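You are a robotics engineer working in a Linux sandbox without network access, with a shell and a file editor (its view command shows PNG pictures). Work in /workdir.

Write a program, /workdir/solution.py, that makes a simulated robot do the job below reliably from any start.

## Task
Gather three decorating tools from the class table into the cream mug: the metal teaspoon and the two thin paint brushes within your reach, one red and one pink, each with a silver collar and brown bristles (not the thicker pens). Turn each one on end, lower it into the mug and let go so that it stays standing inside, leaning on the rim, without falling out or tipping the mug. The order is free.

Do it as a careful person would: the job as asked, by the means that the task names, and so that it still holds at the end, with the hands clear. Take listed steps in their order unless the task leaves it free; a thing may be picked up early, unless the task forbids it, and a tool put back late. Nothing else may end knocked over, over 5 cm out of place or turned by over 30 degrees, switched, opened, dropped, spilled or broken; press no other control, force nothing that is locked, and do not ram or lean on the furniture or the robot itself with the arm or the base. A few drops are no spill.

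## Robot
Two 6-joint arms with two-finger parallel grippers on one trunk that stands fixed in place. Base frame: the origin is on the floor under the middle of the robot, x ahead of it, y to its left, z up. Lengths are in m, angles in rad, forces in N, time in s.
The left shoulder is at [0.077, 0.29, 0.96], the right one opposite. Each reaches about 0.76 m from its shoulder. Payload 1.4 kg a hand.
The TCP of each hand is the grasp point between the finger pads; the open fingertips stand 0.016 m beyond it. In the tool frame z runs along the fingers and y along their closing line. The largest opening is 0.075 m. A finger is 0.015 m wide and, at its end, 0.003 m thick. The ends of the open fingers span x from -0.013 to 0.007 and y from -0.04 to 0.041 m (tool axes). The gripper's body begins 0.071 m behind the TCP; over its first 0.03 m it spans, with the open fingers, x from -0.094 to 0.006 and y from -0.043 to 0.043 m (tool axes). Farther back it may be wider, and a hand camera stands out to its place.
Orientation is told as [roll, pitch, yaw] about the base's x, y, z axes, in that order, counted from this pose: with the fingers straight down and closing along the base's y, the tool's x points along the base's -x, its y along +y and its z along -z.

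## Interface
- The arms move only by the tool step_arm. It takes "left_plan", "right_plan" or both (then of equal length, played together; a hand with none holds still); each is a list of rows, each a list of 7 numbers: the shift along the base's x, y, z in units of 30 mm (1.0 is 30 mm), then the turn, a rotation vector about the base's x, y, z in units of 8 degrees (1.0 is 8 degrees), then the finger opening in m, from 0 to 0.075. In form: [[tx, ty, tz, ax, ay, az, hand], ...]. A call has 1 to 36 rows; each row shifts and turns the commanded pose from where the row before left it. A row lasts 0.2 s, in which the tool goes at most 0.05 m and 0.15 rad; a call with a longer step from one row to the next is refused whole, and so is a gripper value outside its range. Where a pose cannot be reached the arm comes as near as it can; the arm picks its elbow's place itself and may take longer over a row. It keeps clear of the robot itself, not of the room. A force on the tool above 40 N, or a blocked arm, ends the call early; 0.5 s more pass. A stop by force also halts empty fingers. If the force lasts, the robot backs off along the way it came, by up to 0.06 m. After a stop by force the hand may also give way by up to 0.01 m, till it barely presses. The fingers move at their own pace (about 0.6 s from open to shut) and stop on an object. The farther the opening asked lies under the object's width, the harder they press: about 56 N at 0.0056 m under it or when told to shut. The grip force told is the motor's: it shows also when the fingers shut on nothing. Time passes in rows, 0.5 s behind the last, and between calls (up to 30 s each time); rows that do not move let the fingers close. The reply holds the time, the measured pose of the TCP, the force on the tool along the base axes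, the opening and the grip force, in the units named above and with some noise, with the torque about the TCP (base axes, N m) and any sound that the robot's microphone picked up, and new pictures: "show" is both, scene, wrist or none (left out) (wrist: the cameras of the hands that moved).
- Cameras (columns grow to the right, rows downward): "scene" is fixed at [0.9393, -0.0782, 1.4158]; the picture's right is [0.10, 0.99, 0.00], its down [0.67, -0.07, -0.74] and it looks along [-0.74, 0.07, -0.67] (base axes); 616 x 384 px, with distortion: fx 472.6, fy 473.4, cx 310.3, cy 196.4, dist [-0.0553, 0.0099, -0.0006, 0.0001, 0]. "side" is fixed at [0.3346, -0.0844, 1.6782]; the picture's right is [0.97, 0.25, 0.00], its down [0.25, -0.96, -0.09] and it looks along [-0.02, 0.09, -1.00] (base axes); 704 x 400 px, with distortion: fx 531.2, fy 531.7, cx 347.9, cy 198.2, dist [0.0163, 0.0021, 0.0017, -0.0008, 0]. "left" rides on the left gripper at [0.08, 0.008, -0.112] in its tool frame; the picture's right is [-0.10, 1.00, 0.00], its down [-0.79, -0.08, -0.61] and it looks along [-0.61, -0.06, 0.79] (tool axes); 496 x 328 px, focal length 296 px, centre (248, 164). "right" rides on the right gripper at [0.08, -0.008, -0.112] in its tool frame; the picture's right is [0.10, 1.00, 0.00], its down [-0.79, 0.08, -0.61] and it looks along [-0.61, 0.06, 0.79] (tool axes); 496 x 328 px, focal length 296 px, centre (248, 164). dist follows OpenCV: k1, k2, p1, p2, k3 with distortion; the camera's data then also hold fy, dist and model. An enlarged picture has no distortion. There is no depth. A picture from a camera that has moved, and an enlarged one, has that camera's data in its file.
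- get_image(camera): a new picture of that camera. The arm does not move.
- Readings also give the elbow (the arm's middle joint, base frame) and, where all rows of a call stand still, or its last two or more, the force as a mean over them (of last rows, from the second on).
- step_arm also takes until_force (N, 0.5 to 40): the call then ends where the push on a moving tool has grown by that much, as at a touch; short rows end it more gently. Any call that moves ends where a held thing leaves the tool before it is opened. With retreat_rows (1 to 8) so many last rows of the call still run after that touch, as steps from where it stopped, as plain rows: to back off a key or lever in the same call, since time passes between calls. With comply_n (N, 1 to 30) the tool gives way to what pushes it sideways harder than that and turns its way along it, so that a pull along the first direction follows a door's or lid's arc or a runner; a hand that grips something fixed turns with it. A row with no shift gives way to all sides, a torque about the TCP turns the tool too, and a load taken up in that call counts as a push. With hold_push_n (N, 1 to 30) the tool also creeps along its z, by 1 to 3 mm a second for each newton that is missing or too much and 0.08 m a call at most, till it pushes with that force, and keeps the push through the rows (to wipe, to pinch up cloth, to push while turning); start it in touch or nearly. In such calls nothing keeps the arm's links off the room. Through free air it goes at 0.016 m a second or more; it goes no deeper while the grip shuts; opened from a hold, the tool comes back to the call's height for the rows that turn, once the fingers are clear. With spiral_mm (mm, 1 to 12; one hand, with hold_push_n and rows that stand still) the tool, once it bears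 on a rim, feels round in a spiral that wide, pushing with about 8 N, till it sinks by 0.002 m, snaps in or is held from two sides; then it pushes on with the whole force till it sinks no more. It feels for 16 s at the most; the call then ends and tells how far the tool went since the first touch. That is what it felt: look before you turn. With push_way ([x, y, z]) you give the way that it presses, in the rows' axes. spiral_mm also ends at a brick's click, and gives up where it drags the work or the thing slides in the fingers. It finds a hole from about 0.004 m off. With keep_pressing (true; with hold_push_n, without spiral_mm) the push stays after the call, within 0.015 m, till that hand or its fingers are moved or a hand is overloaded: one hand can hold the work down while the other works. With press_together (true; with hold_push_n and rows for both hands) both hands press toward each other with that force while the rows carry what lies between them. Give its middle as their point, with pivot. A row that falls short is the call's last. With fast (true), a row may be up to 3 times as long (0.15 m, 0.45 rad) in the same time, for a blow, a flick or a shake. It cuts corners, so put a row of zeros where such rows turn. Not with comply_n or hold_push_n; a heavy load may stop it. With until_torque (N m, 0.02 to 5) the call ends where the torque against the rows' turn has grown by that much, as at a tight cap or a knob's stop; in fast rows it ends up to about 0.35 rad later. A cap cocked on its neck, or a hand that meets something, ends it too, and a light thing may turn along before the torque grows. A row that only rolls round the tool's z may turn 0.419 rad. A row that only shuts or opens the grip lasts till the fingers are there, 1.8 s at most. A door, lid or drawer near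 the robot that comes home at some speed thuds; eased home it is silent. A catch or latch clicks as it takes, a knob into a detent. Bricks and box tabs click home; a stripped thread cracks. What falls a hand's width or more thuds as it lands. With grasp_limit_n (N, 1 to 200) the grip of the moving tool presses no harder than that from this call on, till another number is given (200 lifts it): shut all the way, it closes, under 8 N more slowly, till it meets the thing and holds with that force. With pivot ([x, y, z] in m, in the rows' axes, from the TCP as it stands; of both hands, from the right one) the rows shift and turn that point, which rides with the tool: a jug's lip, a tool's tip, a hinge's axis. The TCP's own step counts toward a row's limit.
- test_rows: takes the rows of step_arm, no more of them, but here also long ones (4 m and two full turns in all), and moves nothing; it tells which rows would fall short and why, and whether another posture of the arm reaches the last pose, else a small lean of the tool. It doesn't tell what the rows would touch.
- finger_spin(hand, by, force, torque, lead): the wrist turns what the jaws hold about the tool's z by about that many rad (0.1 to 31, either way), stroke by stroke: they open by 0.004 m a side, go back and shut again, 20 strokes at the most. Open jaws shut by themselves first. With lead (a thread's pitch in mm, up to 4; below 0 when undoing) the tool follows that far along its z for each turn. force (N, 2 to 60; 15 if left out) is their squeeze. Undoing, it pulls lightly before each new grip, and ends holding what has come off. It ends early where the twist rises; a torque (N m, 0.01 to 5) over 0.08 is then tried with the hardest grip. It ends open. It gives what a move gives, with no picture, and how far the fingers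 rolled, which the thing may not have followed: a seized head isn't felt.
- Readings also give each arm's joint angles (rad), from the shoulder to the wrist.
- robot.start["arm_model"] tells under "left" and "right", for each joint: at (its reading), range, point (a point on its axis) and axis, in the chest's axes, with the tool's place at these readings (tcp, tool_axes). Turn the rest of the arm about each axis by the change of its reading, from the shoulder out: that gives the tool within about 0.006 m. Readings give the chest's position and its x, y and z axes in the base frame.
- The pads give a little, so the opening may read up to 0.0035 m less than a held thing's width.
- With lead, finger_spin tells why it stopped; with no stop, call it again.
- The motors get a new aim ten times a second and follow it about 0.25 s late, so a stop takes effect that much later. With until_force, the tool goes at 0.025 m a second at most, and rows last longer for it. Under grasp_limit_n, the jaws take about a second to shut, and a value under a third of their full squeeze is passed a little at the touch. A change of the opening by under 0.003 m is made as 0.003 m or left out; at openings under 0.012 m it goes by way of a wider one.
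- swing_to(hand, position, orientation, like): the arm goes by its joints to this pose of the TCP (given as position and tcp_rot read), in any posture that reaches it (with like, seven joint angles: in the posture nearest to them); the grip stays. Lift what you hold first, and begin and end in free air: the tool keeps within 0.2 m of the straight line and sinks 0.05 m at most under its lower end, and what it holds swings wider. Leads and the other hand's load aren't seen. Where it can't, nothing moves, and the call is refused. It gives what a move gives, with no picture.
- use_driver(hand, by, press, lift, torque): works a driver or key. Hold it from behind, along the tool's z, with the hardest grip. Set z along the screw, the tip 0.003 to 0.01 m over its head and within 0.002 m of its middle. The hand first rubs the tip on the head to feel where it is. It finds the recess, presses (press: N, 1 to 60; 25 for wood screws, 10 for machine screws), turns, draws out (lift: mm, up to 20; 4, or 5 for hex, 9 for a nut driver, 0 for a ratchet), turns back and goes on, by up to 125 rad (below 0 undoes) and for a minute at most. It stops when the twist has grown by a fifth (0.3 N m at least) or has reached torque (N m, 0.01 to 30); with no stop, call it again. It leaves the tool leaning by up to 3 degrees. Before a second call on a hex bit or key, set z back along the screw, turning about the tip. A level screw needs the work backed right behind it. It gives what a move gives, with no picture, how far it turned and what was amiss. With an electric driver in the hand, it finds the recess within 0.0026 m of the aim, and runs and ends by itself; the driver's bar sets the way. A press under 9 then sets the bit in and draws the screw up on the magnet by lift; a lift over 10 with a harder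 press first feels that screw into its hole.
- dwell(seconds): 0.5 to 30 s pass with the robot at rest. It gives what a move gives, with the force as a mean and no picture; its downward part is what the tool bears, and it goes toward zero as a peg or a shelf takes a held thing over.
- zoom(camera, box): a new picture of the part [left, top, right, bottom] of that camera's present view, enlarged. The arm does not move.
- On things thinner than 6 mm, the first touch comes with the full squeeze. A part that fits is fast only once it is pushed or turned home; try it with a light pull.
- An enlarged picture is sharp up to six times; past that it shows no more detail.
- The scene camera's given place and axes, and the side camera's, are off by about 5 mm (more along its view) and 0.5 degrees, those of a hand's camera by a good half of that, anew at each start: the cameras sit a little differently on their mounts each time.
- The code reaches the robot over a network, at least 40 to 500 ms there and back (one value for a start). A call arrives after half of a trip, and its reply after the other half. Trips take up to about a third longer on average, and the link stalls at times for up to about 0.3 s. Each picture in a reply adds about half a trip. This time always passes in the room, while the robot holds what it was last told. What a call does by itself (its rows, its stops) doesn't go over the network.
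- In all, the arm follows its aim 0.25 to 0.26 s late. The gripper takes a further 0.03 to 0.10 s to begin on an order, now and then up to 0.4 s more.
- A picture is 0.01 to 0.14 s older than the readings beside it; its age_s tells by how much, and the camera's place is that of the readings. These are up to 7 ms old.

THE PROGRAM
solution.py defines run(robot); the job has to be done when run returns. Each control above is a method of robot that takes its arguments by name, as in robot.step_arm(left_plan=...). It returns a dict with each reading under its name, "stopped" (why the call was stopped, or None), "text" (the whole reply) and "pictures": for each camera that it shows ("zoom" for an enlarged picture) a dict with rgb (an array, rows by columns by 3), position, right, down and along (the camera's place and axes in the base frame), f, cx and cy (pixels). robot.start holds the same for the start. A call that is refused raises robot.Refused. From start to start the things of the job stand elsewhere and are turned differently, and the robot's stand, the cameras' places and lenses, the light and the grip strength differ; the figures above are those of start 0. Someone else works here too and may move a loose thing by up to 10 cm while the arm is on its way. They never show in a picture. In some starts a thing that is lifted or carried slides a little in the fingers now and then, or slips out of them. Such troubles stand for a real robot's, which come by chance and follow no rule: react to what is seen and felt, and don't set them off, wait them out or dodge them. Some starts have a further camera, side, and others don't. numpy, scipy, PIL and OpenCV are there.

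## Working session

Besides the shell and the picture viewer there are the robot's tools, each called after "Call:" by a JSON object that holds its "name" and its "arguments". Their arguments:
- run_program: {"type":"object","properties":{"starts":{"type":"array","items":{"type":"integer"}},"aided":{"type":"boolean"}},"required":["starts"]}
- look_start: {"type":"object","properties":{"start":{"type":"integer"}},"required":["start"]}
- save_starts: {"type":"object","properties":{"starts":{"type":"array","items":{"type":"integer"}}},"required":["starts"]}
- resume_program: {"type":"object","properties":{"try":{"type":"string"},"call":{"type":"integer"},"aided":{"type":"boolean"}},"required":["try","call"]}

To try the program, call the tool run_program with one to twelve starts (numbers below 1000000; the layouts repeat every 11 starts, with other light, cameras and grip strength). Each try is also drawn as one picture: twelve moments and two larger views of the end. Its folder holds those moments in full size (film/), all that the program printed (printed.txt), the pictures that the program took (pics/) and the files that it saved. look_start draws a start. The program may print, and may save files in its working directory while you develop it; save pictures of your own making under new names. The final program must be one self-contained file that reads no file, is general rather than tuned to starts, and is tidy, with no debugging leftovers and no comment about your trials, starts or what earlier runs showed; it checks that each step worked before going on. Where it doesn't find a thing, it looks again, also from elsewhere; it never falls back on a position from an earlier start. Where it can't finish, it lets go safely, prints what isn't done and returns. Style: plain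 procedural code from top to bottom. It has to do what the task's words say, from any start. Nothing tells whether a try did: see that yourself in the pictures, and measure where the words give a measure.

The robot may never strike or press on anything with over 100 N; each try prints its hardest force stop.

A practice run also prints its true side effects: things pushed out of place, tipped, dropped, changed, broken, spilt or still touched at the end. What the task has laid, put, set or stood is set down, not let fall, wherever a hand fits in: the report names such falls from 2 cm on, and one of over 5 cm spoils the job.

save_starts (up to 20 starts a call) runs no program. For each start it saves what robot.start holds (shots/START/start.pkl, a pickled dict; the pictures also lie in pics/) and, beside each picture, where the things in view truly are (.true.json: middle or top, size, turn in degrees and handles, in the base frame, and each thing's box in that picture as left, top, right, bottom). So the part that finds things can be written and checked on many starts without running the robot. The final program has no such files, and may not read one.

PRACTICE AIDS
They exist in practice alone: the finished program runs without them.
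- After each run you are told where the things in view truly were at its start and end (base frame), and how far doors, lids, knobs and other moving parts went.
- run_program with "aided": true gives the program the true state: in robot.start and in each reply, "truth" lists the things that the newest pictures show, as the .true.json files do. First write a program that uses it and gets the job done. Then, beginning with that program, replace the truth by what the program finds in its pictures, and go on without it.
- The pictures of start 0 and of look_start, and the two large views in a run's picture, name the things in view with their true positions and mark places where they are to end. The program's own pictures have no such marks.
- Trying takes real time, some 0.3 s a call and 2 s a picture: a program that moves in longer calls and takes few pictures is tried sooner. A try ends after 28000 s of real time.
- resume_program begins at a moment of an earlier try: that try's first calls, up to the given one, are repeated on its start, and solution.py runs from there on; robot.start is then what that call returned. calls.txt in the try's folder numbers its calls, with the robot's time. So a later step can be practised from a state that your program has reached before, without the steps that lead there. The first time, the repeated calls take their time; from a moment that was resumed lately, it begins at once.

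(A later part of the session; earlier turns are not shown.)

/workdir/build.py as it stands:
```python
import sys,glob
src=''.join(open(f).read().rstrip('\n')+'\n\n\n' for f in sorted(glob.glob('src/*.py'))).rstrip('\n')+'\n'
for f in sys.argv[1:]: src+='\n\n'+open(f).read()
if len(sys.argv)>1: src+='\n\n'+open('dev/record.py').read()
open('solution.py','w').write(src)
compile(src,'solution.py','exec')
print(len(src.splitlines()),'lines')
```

```bash
cd /workdir && cat src/c_plan.py
```

```text
# ---------------------------------------------------------------- planning
# A tool is taken near one end, with the rest of it under the sloping side of the fingers,
# so that it hangs down when the hand comes to the mug from the side. A grip tells where
# the tool lies in the hand: its free end ("foot") and the way from there to its other end ("rise").

CROSSBAR = ([-0.03, -0.41, 0.83], [0.2, 0.41, 0.89])
CLUTTER_TOP = TABLE + 0.09
IN_VIEW = np.array([-0.04, 0.0, 0.13])
SEARCH_SPOTS = np.stack(grid([0.32, 0.48, 0.64], [-0.36, -0.12, 0.12, 0.36], [TABLE]), -1)
DROP = 0.005
AWKWARD, TOO_COSTLY = 8, 30

# Where a tool may be pinched: the distance from its tail (from its head if negative), the fingers'
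# openings on the way down and just before they close, the widths that a good grip reads, and how far
# the hand may be rolled before its higher finger passes over the tool.
HOLDS = {"handle": {"at": 0.028, "open": 0.024, "near": 0.013, "widths": (0.0055, 0.0095), "roll": 7},
         "bowl": {"at": -0.022, "open": 0.046, "near": 0.034, "widths": (0.024, 0.03), "roll": 10},
         "neck": {"at": 0.075, "open": 0.024, "near": 0.013, "widths": (0.001, 0.007), "roll": 35},
         "tail": {"at": 0.018, "open": 0.024, "near": 0.013, "widths": (0.0015, 0.0075), "roll": 14},
         "collar": {"at": -0.022, "open": 0.024, "near": 0.013, "widths": (0.002, 0.0075), "roll": 20},
         "belly": {"at": -0.045, "open": 0.024, "near": 0.013, "widths": (0.002, 0.0085), "roll": 27}}


def shortfall(gap, wanted):
    """0 where the gap is as wide as wanted, 1 where it is gone, and steeply more beyond."""
    return (np.maximum(wanted - gap, 0) / wanted) ** 2


def holds_of(name):
    """The holds by the tail, by the head and by the middle."""
    return ("handle", "bowl", "neck") if name == "teaspoon" else ("tail", "collar", "belly")


def standing_points(rig, lowest):
    """Points of the tools that already stand in the mug."""
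    points = np.zeros((0, 3))
    for name, tool in rig["standing"].items():
        tail, way = ends(name, rig["mug"] + tool["foot"], tool["rise"], tool["by_head"])
        aside = np.cross(UP, way) * (0.011 if name == "teaspoon" else 0) / norm(way[:2])
        shaft = tail + np.linspace(0, LENGTH[name], 24)[:, None] * way
        points = np.vstack([points, shaft, shaft[-5] + aside, shaft[-5] - aside])
    return points[points[:, 2] > lowest]


def mug_top(rig):
    return standing_points(rig, MUG_RIM)[:, 2].max(initial=MUG_RIM)


def crowding(rig, hand, position, axes, opening):
    """Cost of poses for coming near the joints' limits, the trunk, the mug and what stands in it."""
    ring = rig["mug"] * [1, 1, 0]
    mug = np.concatenate([ring + MUG_OUTER * AROUND + height * UP for height in (MUG_RIM, MUG_RIM - 0.04)])
    handle = np.concatenate([ring + radius * AROUND[::2] + height * UP
                             for radius, height in ((0.058, HANDLE_TOP), (HANDLE_OUT, HANDLE_TOP - 0.018))])
    gaps = [gap_to_hand(position, axes, opening, points).min(-1, initial=1)
            for points in (mug, standing_points(rig, MUG_RIM), handle)]
    trunk = gap_to_box(placed(position, axes, hand_points(opening)), *CROSSBAR).min(-1)
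    return (np.minimum(shortfall(joint_room(joints_for(hand, position, axes)), 0.08), 2) + 8 * shortfall(trunk, 0.035)
            + 8 * shortfall(gaps[0], 0.014) + 4 * shortfall(gaps[1] - 0.004, 0.016) + np.minimum(shortfall(gaps[2], 0.012), 3))


def blocking(rig, points, spot):
    """Cost of sets of an arm's points for coming between the scene camera and a spot."""
    sight = rig["scene_at"] - spot
    share = np.clip((points - spot) @ sight / (sight @ sight), 0, 1)
    return np.minimum(shortfall(norm(points - spot - share[..., None] * sight).min(-1) - 0.05, 0.05), 1)


def headroom(points):
    """Height of points over the things on the table, which may be taller beside the work area."""
    return points[..., 2] - CLUTTER_TOP - 0.13 * soft(np.abs(points[..., 1]), 0.42, 0.52)


def parking_place(rig, hand):
    """Joint angles that keep the arm out of the other one's way and out of the scene camera's view."""
    usual = np.radians([68 * SIDE[hand], -5, 85, 65, 90, 0])
    q = usual + np.radians(np.stack(grid(SIDE[hand] * np.arange(-60, 31, 15), [-40, -30, -15, 0, 15, 30], [-45, -20, 0, 20, 40],
                                         [-30, 0], [0], [0]), -1))
    points = np.concatenate([arm_points(hand, q), placed(*tool_pose(hand, q), np.array([[0, 0, -0.02], [0.08, 0, -0.12]]))], 1)
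    hidden = np.mean([blocking(rig, points, spot) for spot in SEARCH_SPOTS], 0)
    in_front = np.minimum(points[..., 0] - 0.22, 0.5 - SIDE[hand] * points[..., 1]).max(1)
    cost = (20 * hidden + 0.3 * norm(q - usual) + 5 * shortfall(norm(points - rig["scene_at"]).min(1), 0.25)
            + 20 * np.maximum(in_front, 0) + 100 * np.maximum(CLUTTER_TOP + 0.2 - points[..., 2].min(1), 0))
    return q[cost.argmin()]


def pick_pose(pick):
    """The hand's pose with its fingertips on the table, and the grip that it gets there."""
    tail, way, by_head, tilt, roll = (pick[key] for key in ("tail", "way", "by_head", "tilt", "roll"))
    length, hold = LENGTH[pick["name"]], HOLDS[pick["hold"]]
    foot, rise = (tail, way) if by_head else (tail + length * way, -way)
    ahead = -np.sign(tilt) * rise
    axes = hand_axes(np.arctan2(ahead[1], ahead[0]), tilt, roll)
    position = tail + hold["at"] % length * way - axes @ [0.005 * np.sign(tilt), 0, 0.016]
    position -= (tail[2] - TABLE) * np.cross(ahead, axes[:, 1]) / np.cos(roll)
    return position, axes, {"foot": (foot - position) @ axes, "rise": rise @ axes, "up": pick["up"] @ axes,
                            "by_head": by_head, "open": hold["open"]}


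def hover_place(pick, axes):
    """Where the hand's camera has the whole tool in view before the fingers."""
    return middle_of(pick["name"], pick) - axes @ IN_VIEW


def nearest_joints(hand, position, axes):
    """Joint angles within their ranges for a pose; where it is out of reach, the hand keeps its height and leans."""
    q = joints_for(hand, position, axes)
    if joint_room(q) >= 0:
        return q

    def misfit(angles):
        place, turned = tool_pose(hand, angles)
        return np.r_[(place - position) * [10, 10, 100], (turned - axes).ravel()]

    return least_squares(misfit, np.clip(q, JOINT_LOW + 0.01, JOINT_HIGH - 0.01), bounds=(JOINT_LOW, JOINT_HIGH)).x


def insertion(rig, grip, axes, shift, heights):
    """The hand's places while the tool's foot sinks to each of the heights, its shaft staying inside the rim."""
    rise, heights = axes @ grip["rise"], np.asarray(heights)[:, None, None]
    slant = rise / rise[:, 2:] * [1, 1, 0]
    feet = rig["mug"] * [1, 1, 0] + shift + heights * UP - slant * np.maximum(MUG_RIM - heights, 0) / 2
    return feet - axes @ grip["foot"], feet


def tangling(rig, feet, rises, half_width):
    """Cost of stances for coming near the mug's wall, or near the other tools on the way down and while toppling to the rim."""
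    lean = norm(rises[:, :2])
    toward = rises * [1, 1, 0] / lean[:, None]
    at_rim = feet + rises * ((MUG_RIM - feet[:, 2]) / rises[:, 2])[:, None]
    walls = MUG_INNER - np.maximum(norm((feet - rig["mug"])[:, :2]) + half_width, norm((at_rim - rig["mug"])[:, :2]) + 0.004)
    cost = 3 * shortfall(walls, 0.016) + 4 * shortfall(lean, 0.25) * bool(rig["standing"])
    others = standing_points(rig, 0) - feet[:, None]
    to_go = MUG_INNER - 0.004 - np.sum((at_rim - rig["mug"]) * toward, 1)
    for share, weight in ((0, 2), (0.5, 1), (1, 1)):
        shaft = at_rim + share * to_go[:, None] * toward - feet
        apart = norm(np.cross(others, shaft[:, None])).min(-1, initial=1) / norm(shaft) - half_width - 0.004
        cost += weight * shortfall(apart, 0.014)
    return cost


def plan_release(rig, hand, name, grip):
    """The best way to stand a held tool in the mug: its cost, the hand's axes and the shift from the mug's middle."""
    lean, toward, spin = grid(np.radians([5, 11, 17, 23]), np.radians(np.arange(0, 360, 30)), np.radians(np.arange(0, 360, 8)))
    upright = Rotation.align_vectors([UP], [grip["rise"]])[0].as_matrix()
    axes = turn(lean[:, None] * heading(toward + np.pi / 2)) @ turn(spin[:, None] * UP) @ upright
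    heights = [MUG_FLOOR + DROP, MUG_RIM - 0.03, mug_top(rig) + 0.02]
    places, _ = insertion(rig, grip, axes, 0, heights)
    q = joints_for(hand, places, np.broadcast_to(axes, places.shape + (3,)))
    room = joint_room(q).min(0)
    hidden = sum(blocking(rig, arm_points(hand, q[stage]), rig["mug"] + (height - TABLE) * UP)
                 for stage, height in ((0, MUG_RIM), (2, MUG_RIM), (2, heights[2] + 0.05)))
    shifts = np.vstack([[0, 0, 0], 0.012 * AROUND[::6]])
    index, shift = grid(np.nonzero(room > 0)[0], np.arange(len(shifts)))
    if not len(index):
        return np.inf, None, None
    axes, shift = axes[index], shifts[shift]
    places, feet = insertion(rig, grip, axes, shift, heights)
    half_width = 0.012 if name == "teaspoon" and not grip["by_head"] else 0.004
    cost = (tangling(rig, feet[0], axes @ grip["rise"], half_width) + 2 * lean[index] + 20 * norm(shift)
            + shortfall(room[index], 0.08) + hidden[index])
    best = np.argsort(cost)[:500]
    cost = cost[best] + sum(crowding(rig, hand, place[best], axes[best], grip["open"]) for place in places[:2])
    lowest = placed(places[0][best], axes[best], hand_points(0))[..., 2].min(1)
    cost += 4 * shortfall(lowest - TABLE - 0.03, 0.06)
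    return cost.min(), axes[best[cost.argmin()]], shift[best[cost.argmin()]]


def pick_cost(rig, pick):
    """Cost of a pick for the poses that it goes through and for how securely it grips."""
    position, axes, grip = pick_pose(pick)
    hover = hover_place(pick, axes)
    places, axes = np.array([position, position + 0.04 * UP, (position + hover) / 2, hover]), np.array([axes] * 4)
    room = joint_room(joints_for(pick["hand"], places[:2], axes[:2])).min()
    if room < 0.02:
        return np.inf
    tilt, rolled = pick["tilt"], np.degrees(pick["roll"]) / HOLDS[pick["hold"]]["roll"]
    return (crowding(rig, pick["hand"], places, axes, grip["open"]).max() + 2.5 * rolled ** 2 + 6 * shortfall(room, 0.07)
            + (10 * max(tilt - 0.3, 0) ** 2 if tilt > 0 else 1.5 + 20 * tilt ** 2) + (pick["hold"] in ("bowl", "tail")))


def pick_options(rig, name, pose, holds, spent):
    """Picks with each hand, hold and tilt at their best roll, with their costs, cheapest first; spent ones cost more."""
    options = []
    for hand in rig["hands"]:
        for by_head, hold in zip((False, True), holds):
            for tilt in np.radians([10, 17, 24, 31, 38, 45, -10, -17, -24]):
                picks = [dict(pose, name=name, hand=hand, hold=hold, by_head=by_head, tilt=tilt, roll=roll)
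                         for roll in np.radians(HOLDS[hold]["roll"]) * np.linspace(-1, 1, 11)]
                costs = [pick_cost(rig, pick) for pick in picks]
                options.append((min(costs) + 2 * spent.count((hand, hold)), picks[np.argmin(costs)]))
    return sorted(options, key=lambda option: option[0])


def free_places(rig, name, tail, way):
    """Tails and ways near a lying tool where the table is bare."""
    view, length = calibrated(rig, rig["survey"]), LENGTH[name]
    colours = balanced(view)
    busy = np.maximum(soft(colours.min(2), -0.35, -0.6), soft(colours[..., 0] - colours[..., 2], 0.15, 0.3))
    x, y, angle = grid(np.linspace(-0.15, 0.15, 11), np.linspace(-0.15, 0.15, 11), np.radians(np.arange(-90, 91, 18)))
    ways = heading(np.arctan2(way[1], way[0]) + angle)
    tails = tail + length / 2 * (way - ways) + np.c_[x, y, 0 * x]
    along, aside = grid(np.linspace(-0.015, length + 0.015, 18), np.linspace(-0.02, 0.02, 7))
    points = tails[:, None] + along[:, None] * ways[:, None] + aside[:, None] * np.cross(UP, ways)[:, None]
    values, seen = sample(view, busy, points)
    own = norm(points - tail - np.clip((points - tail) @ way, 0, length)[..., None] * way) < 0.018
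    blocked = np.where(own, 0, np.where(seen & past_mug(view, rig["mug"], points), values, 1)).mean(1) > 0.04
    blocked |= norm((points - rig["mug"])[..., :2]).min(1) < MUG_OUTER + 0.02
    return tails[~blocked], ways[~blocked]


def plan_shift(rig, name, pose, spent):
    """A pick by the middle that lays the tool down where it is easier to take, with the cost of both picks."""
    holds = holds_of(name)
    first_cost, first = pick_options(rig, name, pose, 2 * holds[2:], spent)[0]
    seconds = [dict(first, hand=hand, hold=hold, by_head=by_head, tilt=0.54, roll=0.0)
               for hand in rig["hands"] for by_head, hold in zip((False, True), holds)]
    releases = [plan_release(rig, second["hand"], name, pick_pose(second)[2])[0] for second in seconds]
    best, lowest = None, np.inf
    for tail, way in zip(*free_places(rig, name, pose["tail"], pose["way"])):
        laid = {"tail": tail, "way": way}
        cost = first_cost + pick_cost(rig, dict(first, **laid)) / 2 + 5 * norm(middle_of(name, laid) - middle_of(name, pose))
        if cost < lowest:
            cost += min(pick_cost(rig, dict(second, **laid)) + release for second, release in zip(seconds, releases))
        if cost < lowest:
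            best, lowest = dict(first, laid=laid), cost
    return lowest, best


def plan_pick(rig, name, pose, spent):
    """The best pick for taking a lying tool to the mug, or else for laying it down nearer; None if there is none."""
    best, lowest = None, TOO_COSTLY
    for cost, pick in pick_options(rig, name, pose, holds_of(name)[:2], spent):
        if cost < lowest:
            cost += plan_release(rig, pick["hand"], name, pick_pose(pick)[2])[0]
        if cost < lowest:
            best, lowest = pick, cost
    if lowest > AWKWARD:
        cost, pick = plan_shift(rig, name, pose, spent)
        if cost + 3 < lowest:
            return pick
    return best


def gap_to_cylinder(points, centre, radius, top):
    out, above = norm(points[..., :2] - centre[:2]) - radius, points[..., 2] - top
    return np.where((out > 0) & (above > 0), np.hypot(out, above), np.maximum(out, above))


def route(rig, hand, goal, load=None):
    """Joint waypoints to the goal that keep the hand and its load over the things on the table."""
    start = true_joints(rig, hand)
    body = hand_points(rig["opening"][hand])
    share = np.linspace(0, 1, 21)[:, None]
    bends = np.sin(np.pi * share * [1, 2, 3, 4])
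    top = mug_top(rig) if rig["mug"] is not None else None

    def path(values):
        return start + share * (goal - start) + bends @ values.reshape(-1, 6)

    def misfit(values):
        q = path(values)
        points = placed(*tool_pose(hand, q), body if load is None else np.vstack([body, load]))
        gaps = [headroom(points), gap_to_box(points, *CROSSBAR) - 0.025]
        if top is not None:
            gaps.append(gap_to_cylinder(points, rig["mug"], 0.08, top))
        terms = [values * np.repeat([1, 2, 3, 4], 6), 100 * np.maximum(0.015 - np.min(gaps, -1), 0), 100 * np.minimum(joint_room(q), 0)]
        if load is not None:
            middle = points[:, len(body):].mean(1)
            terms.append(8 * (middle - middle[0] - share * (middle[-1] - middle[0])))
        return np.concatenate([term.ravel() for term in terms])

    return path(least_squares(misfit, np.zeros(24), max_nfev=25).x)[1:]


def viewpoint(rig, hand, spot, roll=None):
    """Joint angles from which the hand's camera looks down on a spot, or None."""
    yaw, tilt, lean, distance = grid(np.radians(np.arange(0, 360, 12)), np.radians([-25, -15, -5, 5, 15, 25]),
                                     np.radians([-15, 0, 15]), [0.24, 0.29, 0.34])
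    axes = hand_axes(yaw, tilt, lean)
    sight = axes @ [-0.45, 0, 0.893]
    position = spot - axes @ rig["mount"][hand][0] - distance[:, None] * sight
    q = joints_for(hand, position, axes)
    points = placed(position, axes, hand_points(WIDE_OPEN))
    free = (joint_room(q) > 0.03) & (headroom(points).min(1) > 0.04) & (gap_to_box(points, *CROSSBAR).min(1) > 0.04)
    if rig["mug"] is not None:
        free &= gap_to_cylinder(points, rig["mug"], 0.08, mug_top(rig)).min(1) > 0.025
    effort = np.abs(q[:, 5] - roll) if roll is not None else 0.1 * norm(q - true_joints(rig, hand))
    cost = effort + 5 * (1 + sight[:, 2]) + 2 * distance
    return q[free][cost[free].argmin()] if free.any() else None
```

```bash
cd /workdir && cat src/d_act.py src/e_run.py
```

```text
# ------------------------------------------------------------------ looking

WORK_AREA = np.stack(grid([0.16, 0.82], [-0.5, 0.5], [TABLE, TABLE + 0.1]), -1)
WORK_MIDDLE = np.array([0.5, 0.0, TABLE])
SURE_OF_MUG, LIKE_THE_MUG = 0.56, 0.43
SHIFTED, SAME_PLACE = 0.012, 0.024
SURE = {"teaspoon": {"lying": 0.39, "again": 0.23, "close": 0.1, "held": 0.13, "standing": 0.08},
        "red brush": {"lying": 0.66, "again": 0.4, "close": 0.32, "held": 0.3, "standing": 0.13},
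        "pink brush": {"lying": 0.66, "again": 0.4, "close": 0.32, "held": 0.3, "standing": 0.13}}


def park(rig, hand):
    goal = parking_place(rig, hand)
    rig["opening"][hand] = WIDE_OPEN
    for _ in range(2):
        if np.abs(true_joints(rig, hand) - goal).max() > 0.2:
            follow(rig, hand, route(rig, hand, goal), 0.045)


def travel(rig, hand, goal, load=None):
    """Take one arm to the goal with the other one out of its way; gives the reason for a stop, or None."""
    park(rig, "left" if hand == "right" else "right")
    return follow(rig, hand, route(rig, hand, goal, load), 0.045 if load is None else 0.035)


def look_at(rig, hand, spot, roll=None):
    """Take a hand picture of a spot from above; None if the arm cannot get there."""
    goal = viewpoint(rig, hand, spot, roll)
    if goal is None or travel(rig, hand, goal):
        return None
    return hand_view(rig, hand)


def registered(rig, view):
    return register(rig, view) or calibrated(rig, view)


def patterned_spots(rig, hand):
    """Places on the table with much pattern that the hand's camera can look at, best first."""
    survey = calibrated(rig, rig["survey"])
    points = plane_points(WORK_MIDDLE, 0.45, 0.0015, TABLE)
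    pattern, _ = texture(survey, points)
    light = sample(survey, balanced(survey), points)[0].min(2) > -0.45
    worth = blur(np.minimum(np.abs(pattern), 0.4) * light, 35)[::20, ::20].ravel()
    spots = points[::20, ::20].reshape(-1, 3)
    worth *= soft(norm(spots - shoulder(hand)), 0.85, 0.55) * soft(norm(spots - WORK_MIDDLE), 0.6, 0.2)
    chosen = []
    for _ in range(3):
        chosen.append(spots[worth.argmax()])
        worth *= norm(spots - chosen[-1]) > 0.1
    return chosen


def calibrate(rig, hand):
    """Register hand pictures taken with the wrist rolled three ways; tells whether enough of them fitted."""
    views, fitted = [], 0
    spots = patterned_spots(rig, hand)
    for spot, roll in zip(2 * spots, [-1.5, 0, 1.5, 0.7, -0.7, 0]):
        view = look_at(rig, hand, spot, roll)
        if view is not None:
            views.append(view)
            fitted += register(rig, view, coarse=True) is not None
        if fitted == 3:
            break
    park(rig, hand)
    if fitted < 2:
        return False
    rig["cast"][hand] = colour_cast(views)
    return register_fingertips(rig, views)


def search(rig, find, sure, near, place_of):
    """Try a finder on hand pictures all over the table, from a likely place outward; a glimpse gets a second look."""
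    for spot in [near] + sorted(SEARCH_SPOTS, key=lambda place: norm(place - near)):
        for _ in range(2):
            view = look_at(rig, min(rig["hands"], key=lambda hand: norm(spot - shoulder(hand))), spot)
            found, score = (None, 0) if view is None else find(registered(rig, view), spot, 0.2)
            if score >= sure:
                return found
            if score < sure / 2:
                break
            spot = place_of(found)
    return None


def search_mug(rig):
    """Look for the mug with the hands' cameras, first where it is thought to be; tells whether it was found."""
    mug = search(rig, find_mug, SURE_OF_MUG, WORK_MIDDLE if rig["mug"] is None else rig["mug"], np.array)
    if mug is not None:
        rig["mug"] = mug
    return mug is not None


def track_mug(rig, view):
    """Find the mug near its last place; gives how far it has moved, or None if the view does not show it."""
    mug, score = find_mug(view, rig["mug"], 0.13)
    if score < LIKE_THE_MUG or (score < SURE_OF_MUG and norm(mug - rig["mug"]) > SHIFTED):
        return None
    moved, rig["mug"] = norm(mug - rig["mug"]), mug
    return moved


def picture_table(rig):
    for hand in SIDE:
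        park(rig, hand)
    rig["survey"] = scene_view(rig, WORK_AREA)
    rig["cast"]["scene"] = colour_cast([rig["survey"]])


def survey(rig):
    """Picture the table with the arms out of the way and find the mug again; tells whether it was found."""
    picture_table(rig)
    return track_mug(rig, rig["survey"]) is not None or search_mug(rig)


def get_ready(rig):
    """Calibrate the cameras and make sure of the mug from above; says what went wrong, or gives None."""
    picture_table(rig)
    mug, score = find_mug(rig["survey"], WORK_MIDDLE, 0.55)
    if score >= LIKE_THE_MUG:
        rig["mug"] = mug
    rig["hands"] = [hand for hand in SIDE if calibrate(rig, hand)]
    if not rig["hands"]:
        return "the cameras could not be matched with each other"
    return None if search_mug(rig) and survey(rig) else "the mug was not found"


def find_on_table(rig, name, view, centre, half):
    """Like find_lying, but blind to the mug and to what stands in it."""
    body = [rig["mug"] + MUG_OUTER * AROUND + height * UP for height in (0, MUG_RIM - TABLE)]
    return find_lying(without(view, np.vstack(body + [standing_points(rig, MUG_RIM)])), name, centre, half)


def seen_lying(rig, name):
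    """The tool's pose on the table as the survey shows it, or None. Where a hand has missed it, the survey is not trusted."""
    pose, score = find_on_table(rig, name, rig["survey"], WORK_MIDDLE, 0.55)
    if score < SURE[name]["lying"] or any(tool == name and norm(pose["tail"] - tail) < SAME_PLACE for tool, tail in rig["missed"]):
        return None
    return pose


def locate(rig, name, near):
    """A lying tool's pose from the scene camera or else from the hands' cameras; None if it is found nowhere."""
    return seen_lying(rig, name) or search(rig, partial(find_on_table, rig, name), SURE[name]["lying"], near, partial(middle_of, name))


def watch_mug(rig):
    """Picture the mug and the space over it. Gives the view and how far the mug has moved, None if it is not seen."""
    view = scene_view(rig, rig["mug"] + np.stack(grid([-0.12, 0.12], [-0.12, 0.12], [0.09, 0.26]), -1))
    return view, track_mug(rig, view)


def check_mug(rig, hand):
    """Look into the mug from above and from the side, and note which tools stand in it and how they lean."""
    above = look_at(rig, hand, rig["mug"] + (MUG_RIM - TABLE) * UP)
    if not survey(rig):
        return
    views, mugs = [rig["survey"]], [rig["mug"]]
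    if above is not None:
        mug, score = find_mug(above, rig["mug"], 0.03)
        if score >= SURE_OF_MUG:
            views, mugs = views + [above], mugs + [mug]
    for name, expected in rig["standing"].items():
        tool, score = find_standing(views, mugs, name, expected)
        seen = score >= SURE[name]["standing"] and seen_lying(rig, name) is None
        rig["standing"][name] = dict(tool if seen else expected, seen=seen)
# ------------------------------------------------------------------ handling
# Each step gives None when it has worked, or else says what went wrong.

ATTEMPTS, SEARCHES = 6, 3
NOT_FOUND = "it was not found on the table"


def move(rig, hand, places, axes, pace, **options):
    """Move through places with the hand's axes kept, then take out what the soft joints fell short."""
    waypoints = [nearest_joints(hand, place, axes) for place in places]
    return follow(rig, hand, waypoints, pace, **options) or follow(rig, hand, waypoints[-1:], 0.01)


def over(position, *heights):
    return position + np.array(heights)[:, None] * UP


def holding(rig, hand):
    return rig["opening"][hand] == 0 and rig["reply"][hand + "_opening"] > 0.0002


def load_points(name, grip):
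    return grip["foot"] + np.linspace(0, LENGTH[name], 5)[:, None] * grip["rise"]


def aim(rig, pick):
    """Bring the open fingers just over the tool, correcting its place from above and from close by."""
    name, hand, sighted = pick["name"], pick["hand"], pick["tail"]
    for _ in range(2):
        axes = pick_pose(pick)[1]
        rig["opening"][hand] = WIDE_OPEN
        if travel(rig, hand, nearest_joints(hand, hover_place(pick, axes), axes)):
            return "the way to it was blocked"
        pose, score = refind_lying(registered(rig, hand_view(rig, hand)), name, pick["tail"], pick["way"])
        if score < SURE[name]["again"]:
            rig["missed"].append((name, sighted))
            return "it no longer lay where it had been seen"
        # The slanting view tells the place along the tool less well than the place across it.
        pick.update(pose, tail=pose["tail"] + (pick["tail"] - pose["tail"]) @ pose["way"] / 2 * pose["way"])
        position, axes, _ = pick_pose(pick)
        if joint_room(joints_for(hand, position, axes)) < 0.01:
            return "it lay just out of reach"
        rig["opening"][hand] = HOLDS[pick["hold"]]["open"]
        if move(rig, hand, over(position, 0.04, 0.018), axes, 0.025):
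            return "the way down to it was blocked"
        close, score = refind_lying(hand_view(rig, hand), name, pick["tail"], pick["way"])
        if score >= SURE[name]["close"]:
            before, now = ((seen["tail"] - position) @ np.cross(UP, seen["way"]) for seen in (pose, close))
            pick["tail"] = pick["tail"] + np.clip(now - before, -0.006, 0.006) * np.cross(UP, pose["way"])
            break
    return None


def pinch(rig, pick):
    """Feel for the table with the fingertips, close them on the tool and lift it."""
    hand, hold = pick["hand"], HOLDS[pick["hold"]]
    position, axes, pick["grip"] = pick_pose(pick)
    stop = follow(rig, hand, [nearest_joints(hand, position + 0.004 * UP, axes)], 0.005)
    for opening, then in ((hold["open"], hold["near"]), (hold["near"], 0.0)):
        still = [0.0] * 6 + [opening]
        stop = (stop or step(rig, hand, [still] * 5, hold_push_n=3, push_way=[0, 0, -1])
                or step(rig, hand, [[0, 0, 0.004 / 0.03, 0, 0, 0, opening], still, still]) or set_opening(rig, hand, then))
    if stop or not hold["widths"][0] < rig["reply"][hand + "_opening"] < hold["widths"][1]:
        set_opening(rig, hand, hold["open"])
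        return "the fingers did not close squarely on it"
    follow(rig, hand, [nearest_joints(hand, place, axes) for place in over(position, 0.04, 0.09)], 0.02)
    return None if holding(rig, hand) else "it slipped out as it was lifted"


def watch_grip(rig, pick, view):
    """Correct the grip from a scene view of the held tool; gives how far its foot has slid."""
    name, hand = pick["name"], pick["hand"]
    grip, score = find_held(view, rig["survey"], name, pick["grip"], tool_pose(hand, true_joints(rig, hand)),
                            rig["reply"][hand + "_opening"], rig["mug"])
    if score < SURE[name]["held"]:
        return 0.0
    slid, pick["grip"] = norm(grip["foot"] - pick["grip"]["foot"]), grip
    return slid


def expect_in_mug(rig, pick):
    """Note that the tool may now stand in the mug, leaning the way that it was held."""
    lean = tool_pose(pick["hand"], true_joints(rig, pick["hand"]))[1] @ pick["grip"]["rise"]
    toward = np.arctan2(lean[1:2], lean[:1])
    feet, rises = leaning(-0.02 * heading(toward)[:, :2], toward, 0.031)
    rig["standing"][pick["name"]] = {"foot": feet[0], "rise": rises[0], "by_head": pick["by_head"], "seen": False}


def lower_into_mug(rig, pick):
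    """Turn the held tool on end over the mug and lower it in by stages, starting again if the mug or the grip shifts."""
    name, hand = pick["name"], pick["hand"]
    for _ in range(5):
        cost, axes, shift = plan_release(rig, hand, name, pick["grip"])
        if cost > TOO_COSTLY:
            return "the mug could not be reached with it"
        passed = []
        for height in (mug_top(rig) + 0.03, MUG_RIM + 0.01, MUG_RIM - 0.035, MUG_FLOOR + DROP):
            place = insertion(rig, pick["grip"], axes[None], shift, [height])[0][0, 0]
            if passed:
                stop = move(rig, hand, [place], axes, 0.015, until_force=18)
            else:
                stop = travel(rig, hand, nearest_joints(hand, place, axes), load_points(name, pick["grip"])) or move(rig, hand, [place], axes, 0.01)
            passed.append(place)
            if not holding(rig, hand):
                expect_in_mug(rig, pick)
                return None if height < MUG_RIM else "it slipped out on the way to the mug"
            short = tool_pose(hand, true_joints(rig, hand))[0][2] - place[2]
            if stop and (short > 0.015 or len(passed) == 1):
                break
            view, moved = watch_mug(rig)
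            if moved is None and len(passed) == 1 and not pick["unseen"]:
                pick["unseen"] = True
                return "the mug was not in sight"
            if (moved or 0) > SHIFTED or (height > MUG_RIM and watch_grip(rig, pick, view) > 2 * SHIFTED):
                break
        else:
            return None
        if len(passed) > 1:
            move(rig, hand, passed[-2::-1], axes, 0.015)
    return "it could not be lowered into the mug"


def let_go(rig, pick):
    """Open the fingers in the mug and draw them back from the tool, which falls over against the rim."""
    hand = pick["hand"]
    position, axes = tool_pose(hand, true_joints(rig, hand))
    set_opening(rig, hand, HOLDS[pick["hold"]]["open"])
    follow(rig, hand, [nearest_joints(hand, place, axes) for place in over(position - 0.03 * axes[:, 2], 0.015, 0.08)], 0.02)
    expect_in_mug(rig, pick)
    rig["opening"][hand] = WIDE_OPEN


def put_back(rig, pick):
    """Lay the held tool down at the pick's place."""
    hand = pick["hand"]
    position, axes, _ = pick_pose(pick)
    for _ in range(3):
        stop = travel(rig, hand, nearest_joints(hand, position + 0.09 * UP, axes), load_points(pick["name"], pick["grip"]))
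        if not holding(rig, hand):
            return
        if not stop:
            break
    move(rig, hand, over(position, 0.04, 0.006), axes, 0.015)
    set_opening(rig, hand, HOLDS[pick["hold"]]["open"])


def rise(rig, pick):
    """Lift the empty fingers straight off the table."""
    hand = pick["hand"]
    position, axes = tool_pose(hand, true_joints(rig, hand))
    rig["opening"][hand] = HOLDS[pick["hold"]]["open"]
    if position[2] < CLUTTER_TOP:
        follow(rig, hand, [nearest_joints(hand, position + 0.07 * UP, axes)], 0.025)


def gather(rig, name, earlier):
    """One attempt to find a tool and stand it in the mug; earlier holds the picks of the attempts before."""
    pose = locate(rig, name, earlier[-1]["tail"] if earlier else WORK_MIDDLE)
    if pose is None:
        return NOT_FOUND
    failed = [before for before in earlier if "grip" in before or norm(before["tail"] - pose["tail"]) < SAME_PLACE]
    pick = plan_pick(rig, name, pose, [(before["hand"], before["hold"]) for before in failed])
    if pick is None:
        return "no hand can take it to the mug from where it lies"
    pick["unseen"] = any(before["unseen"] for before in earlier)
    earlier.append(pick)
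    trouble = aim(rig, pick)
    if trouble is None:
        rig["standing"].pop(name, None)
        trouble = pinch(rig, pick)
    if trouble is None and "laid" in pick:
        pick.update(pick["laid"])
        trouble = "it had to be laid down nearer first"
    trouble = trouble or lower_into_mug(rig, pick)
    if trouble is None:
        let_go(rig, pick)
        return None
    if holding(rig, pick["hand"]):
        put_back(rig, pick)
    rise(rig, pick)
    return trouble


def gather_all(rig):
    """Take the tools in turn, each for a few attempts at a time; says what is left undone."""
    picks, troubles = {name: [] for name in LENGTH}, {name: [] for name in LENGTH}
    while True:
        waiting = [name for name in LENGTH if not rig["standing"].get(name, {}).get("seen")]
        worth_trying = [name for name in waiting if len(troubles[name]) < ATTEMPTS and troubles[name].count(NOT_FOUND) < SEARCHES]
        if not worth_trying:
            return [f"the {name} is not seen standing in the mug: {troubles[name][-1]}" for name in waiting]
        name = min(worth_trying, key=lambda tool: len(troubles[tool]) // 3)
        trouble = gather(rig, name, picks[name])
        troubles[name].append(trouble or "it was let go there")
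        if trouble:
            print(f"The {name}: {trouble}.")
        if trouble in (None, NOT_FOUND) and name in rig["standing"]:
            check_mug(rig, picks[name][-1]["hand"])
        else:
            survey(rig)


def run(robot):
    rig = make_rig(robot)
    trouble = get_ready(rig)
    undone = [f"nothing was gathered, because {trouble}"] if trouble else gather_all(rig)
    for hand in SIDE:
        park(rig, hand)
    for part in undone:
        print(f"Not done: {part}.")
    if not undone:
        print("The teaspoon and both brushes stand in the mug.")
```

```bash
cd /workdir && python3 build.py dev/trace.py && cat t35.py && cat dev/lib.py && cat t39.py && cat t16.py
```

```text
1503 lines
# bench of the lying detectors on logged runs with truth: true scores, face, and best false scores
exec(open('dev/lib.py').read())
NAME=sys.argv[1]
def job(run):
    rig,views,log=load(run);Z=zoom_views(rig,log);V={v['call']:v for v in views if not v['zoom']};res=[];last=None;done=set()
    for e in events(run):
        v=Z.get(e['call']) or V.get(e['call']);tag=e['tag']
        if v is None or tag not in('scene','hover','near','search') or (tag in('hover','near') and e['name']!=NAME) or e['call'] in done: continue
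        done.add(e['call'])
        rig['error']=e['error'];v=calibrated(rig,v);rig['mug']=e['mug'];rig['standing']=e['standing']
        t=true_thing(log[e['call']][2],NAME)
        if t is None and tag=='scene': t=next((x for x in (true_thing(log[c][2],NAME) for c in range(e['call'],e['call']-12,-1) if log[c][0]=='zoom') if x),None)
        lying=t is not None and 0.72<t['centre'][2]<0.755
        t0=time.time()
        if tag in('hover','near'): p,s=refind_lying(v,NAME,e['tail'],e['way'])
        elif tag=='scene': p,s=find_on_table(rig,NAME,v,WORK_MIDDLE,0.55)
        else: p,s=find_on_table(rig,NAME,v,on_plane(v,[v['cx'],v['cy']-60],TABLE),0.2)
        ok=False;d=None
        if lying and p:
            d=(p['tail']+LENGTH[NAME]/2*p['way']-t['centre'])[:2];ok=norm(d)<0.03 and p['way']@heading(np.radians(t['yaw']))>0.97
        im=None
        if p:
            a,h=np.meshgrid(np.arange(-0.03,0.18,0.00065),np.arange(-0.035,0.035,0.00065))
            im=bgr(sample(v,v['rgb'],p['tail']+a[...,None]*p['way']+h[...,None]*np.cross(UP,p['way']))[0]);cv2.putText(im,'%s %s %d %.2f'%(run,tag,e['call'],s),(3,12),0,0.45,(0,0,255),1)
        res.append(dict(run=run,call=e['call'],tag=tag,s=s,ok=ok,lying=lying,face=p and p['up'][2],tilt=t and t['tilt'],d=d,im=im,t=time.time()-t0))
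    return res
from multiprocessing import Pool
cv2.setNumThreads(1)
runs=sorted(os.path.basename(p) for a in sys.argv[2:] for p in glob.glob('runs/%s*'%a))
R=sum(Pool(2).map(job,runs,1),[]);pickle.dump(R,open('dev/t35.pkl','wb'))
for tag in('scene','hover','near','search'):
    r=[x for x in R if x['tag']==tag]
    if not r: continue
    print(tag,len(r),'t%.1f'%max(x['t'] for x in r),'true',np.sort([x['s'] for x in r if x['ok']])[:10].round(2),'false',np.sort([x['s'] for x in r if not x['ok']])[::-1][:8].round(2))
    if NAME=='teaspoon': print('   wrong face',[(x['run'][4:],x['call'],x['tilt'],round(x['s'],2)) for x in r if x['ok'] and (x['face']<0)!=(x['tilt']>90)])
    if tag=='scene': print('   missed',[(x['run'],x['call'],round(x['s'],2)) for x in r if x['lying'] and not x['ok']])
F=sorted([x for x in R if not x['ok'] and x['im'] is not None and x['tag'] in('scene','search')],key=lambda x:-x['s'])[:8]
T=sorted([x for x in R if x['ok'] and x['tag'] in('scene','search')],key=lambda x:x['s'])[:8]
mont([x['im'] for x in F+T],'v/m.png',4)
import pickle,glob,sys,os,time,numpy as np,cv2
sys.path.insert(0,'/workdir')
from mont import mont
np.set_printoptions(precision=3,suppress=True,linewidth=200)
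def load_src(g):
    for f in sorted(glob.glob('/workdir/src/*.py')): exec(compile(open(f).read(),f,'exec'),g)
load_src(globals())
class Fake:
    def __init__(s,start): s.start=start
def truth_of(reply):
    T={}
    for t in reply.get('truth') or []:
        if t['name'] in('paint brush','teaspoon','mug') and t['size'][0] in(0.136,0.156,0.14,0.116):
            k={0.136:'red',0.156:'pink',0.14:'spoon',0.116:'mug'}[t['size'][0]];u=heading(np.radians(t['yaw']));c=np.array(t['centre'])
            T[k]=(c-0.019*u if k=='mug' else c,u)
    return T
import feas
LAY=None
def layout(s):
    global LAY
    if LAY is None:
        d=os.getcwd();os.chdir('/workdir');LAY=feas.layouts();os.chdir(d)
    return LAY[s%11]
def load(run,cal=True):
    log=pickle.load(open(f'/workdir/runs/{run}/log.pkl','rb'))
    rig=make_rig(Fake(log[0][2]))
    if cal and os.path.exists(f'/workdir/runs/{run}/cal.pkl'): rig['error'],rig['doubt']=pickle.load(open(f'/workdir/runs/{run}/cal.pkl','rb'))[:2]
    views=[]
    for i,(name,kw,r) in enumerate(log[1:],1):
        if 'left_joint angles' in r: rig['reply']=r
        for cam,p in (r.get('pictures') or {}).items():
            v=make_view(rig,kw['camera'] if cam=='zoom' else cam,p);v['call']=i;v['zoom']=cam=='zoom';v['reply']=rig['reply'];views.append(v)
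    z=[]
    for name,kw,r in log[1:]:
        if name=='zoom': z.append(r['pictures']['zoom'])
        elif z: break
    rig['survey']=make_view(rig,'scene',stitched(z))
    rig['cast']['scene']=colour_cast([rig['survey']])
    for h in SIDE:
        vs=[v for v in views if v['camera']==h and not v['zoom']][:3]
        if vs: rig['cast'][h]=colour_cast(vs)
    for v in views: v['cast']=rig['cast'].get(v['camera'])
    return rig,views,log
def bgr(x): return np.ascontiguousarray(np.clip(x[...,::-1],0,255).astype(np.uint8))
def zoom_views(rig, log):
    """call -> stitched scene view (keyed by the last call of each run of zooms), with the reply before it"""
    out={};z=[];reply=log[0][2]
    for i,(name,kw,r) in enumerate(log[1:]+[('end',{}, {})],1):
        if name=='zoom' and kw['camera']=='scene': z.append(r['pictures']['zoom']);tr=r.get('truth');continue
        if z: v=make_view(rig,'scene',stitched(z));v['reply']=reply;v['truth']=tr;v['call']=i-1;out[i-1]=v;z=[]
        if 'left_joint angles' in r: reply=r
    return out
def draw_line(im,view,a,b,col,k=1):
    p=project(view,np.array([a,b]))*k
    cv2.line(im,tuple(p[0].astype(int)),tuple(p[1].astype(int)),col,1,cv2.LINE_AA);cv2.circle(im,tuple(p[0].astype(int)),3,col,1)
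def events(run): return pickle.load(open(f'/workdir/runs/{run}/cal.pkl','rb'))[2]
KEY={'teaspoon':0.14,'red brush':0.136,'pink brush':0.156,'mug':0.116}
def true_thing(reply,name):
    for t in reply.get('truth') or []:
        if t['name']=={'teaspoon':'teaspoon','mug':'mug'}.get(name,'paint brush') and abs(max(t['size'])-KEY[name])<0.0015 and (name!='mug' or abs(t['centre'][2]-0.779)<0.01): return t
# true end state: distance of each tool's shaft from the mug's axis at rim height (on the rim = ~30+), lean angle
exec(open('dev/lib.py').read())
def true_line(t,name,by_head):
    c=np.array(t['centre']);L=LENGTH[name]+0.001*(name!='teaspoon')
    if name=='teaspoon':
        el=np.radians(t['tilt']);el=min(el,np.pi-el);el=max(el,np.arcsin(min((c[2]-0.742)/0.07,1))-0.1)
    else: el=np.arcsin(min((c[2]-0.7395)/(L/2),1))
    r=np.cos(el)*heading(np.radians(t['yaw']))*(1 if by_head else -1)+np.sin(el)*UP
    return c-L/2*r,r
def job(run):
    log=pickle.load(open(f'runs/{run}/log.pkl','rb'));E=events(run);out=[];last={}
    for n,kw,r in log:
        for k in list(LENGTH)+['mug']:
            t=true_thing(r,k)
            if t: last[k]=t
    m=last['mug'];mc=np.array(m['centre'])-0.019*heading(np.radians(m['yaw']));st=E[-1]['standing']
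    fits={e['name']:e['found'] for e in E if e['tag']=='stand'}
    for name in st:
        t=last[name]
        if t['centre'][2]<0.77: continue
        f,r=true_line(t,name,st[name]['by_head']);at=lambda f,r:(f+r*(0.827-f[2])/r[2])
        g=fits[name][0];gf=g['foot']+np.r_[mc[:2],TABLE]
        out.append('%s r%2.0f l%2.0f (fit top%2.0f foot%2.0f)'%(name[:4],1000*norm((at(f,r)-mc)[:2]),np.degrees(np.arccos(r[2])),1000*norm((at(f,r)-at(gf,g['rise']))[:2]),1000*norm((f-gf)[:2])))
    return run[4:]+' '+' | '.join(out)
if __name__=='__main__':
  from multiprocessing import Pool
  print('\n'.join(Pool(2).map(job,sorted(os.path.basename(p) for a in sys.argv[1:] for p in glob.glob('runs/%s*'%a)))))
import sys;exec(open('dev/lib.py').read())
# usage: t16.py name tags runs...
name=sys.argv[1];tags=sys.argv[2].split(',');out=[]
for run in sys.argv[3:]:
    rig,views,log=load(run);Z=zoom_views(rig,log);V={v['call']:v for v in views if not v['zoom']};done=set()
    for e in events(run):
        if e['tag'] in tags and (name=='all' or name in e.get('name','')) and e['call'] not in done:
            done.add(e['call']);rig['error']=e['error']
            v=Z.get(e['call']) or V[e['call']];v=calibrated(rig,v);im=bgr(v['rgb'])
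            if e['tag'] in('hover','near') and 'found' in e: f=e['found'][0];t,w=(f['tail'],f['way']) if isinstance(f,dict) else f;n=np.cross(UP,w)*0.012;draw_line(im,v,t+n,t+n+LENGTH[e['name']]*w,(0,255,0))
            if e['tag']=='entry' and 'found' in e:
                rig['reply']=v['reply'];p,R=tool_pose(e['hand'],true_joints(rig,e['hand']))
                for g,col in((e['grip'],(255,0,0)),(e['found'][0],(0,255,0))): f=p+R@g['foot'];draw_line(im,v,f,f+LENGTH[e['name']]*R@g['rise'],col)
            if e['tag'] in('entry','mid','scene','above','watch','stand'):
                c=project(v,e['mug']+(0.16 if e['tag']=='entry' else 0.1)*UP);h=v['f']*(0.13 if e['tag']=='entry' else 0.09)/norm(e['mug']+0.1*UP-v['at'])
                im=cv2.warpAffine(im,np.array([[165/h,0,165-c[0]*165/h],[0,165/h,165-c[1]*165/h]]),(330,330),flags=cv2.INTER_CUBIC)
            else: im=im[:,83:413]
            im=np.ascontiguousarray(im);cv2.putText(im,'%s %s %d'%(run[4:],e['tag'],e['call']),(3,14),0,0.5,(0,0,255),1);out.append(im)
mont(out,'v/m.png',int(os.environ.get('C',len(tags))))
```

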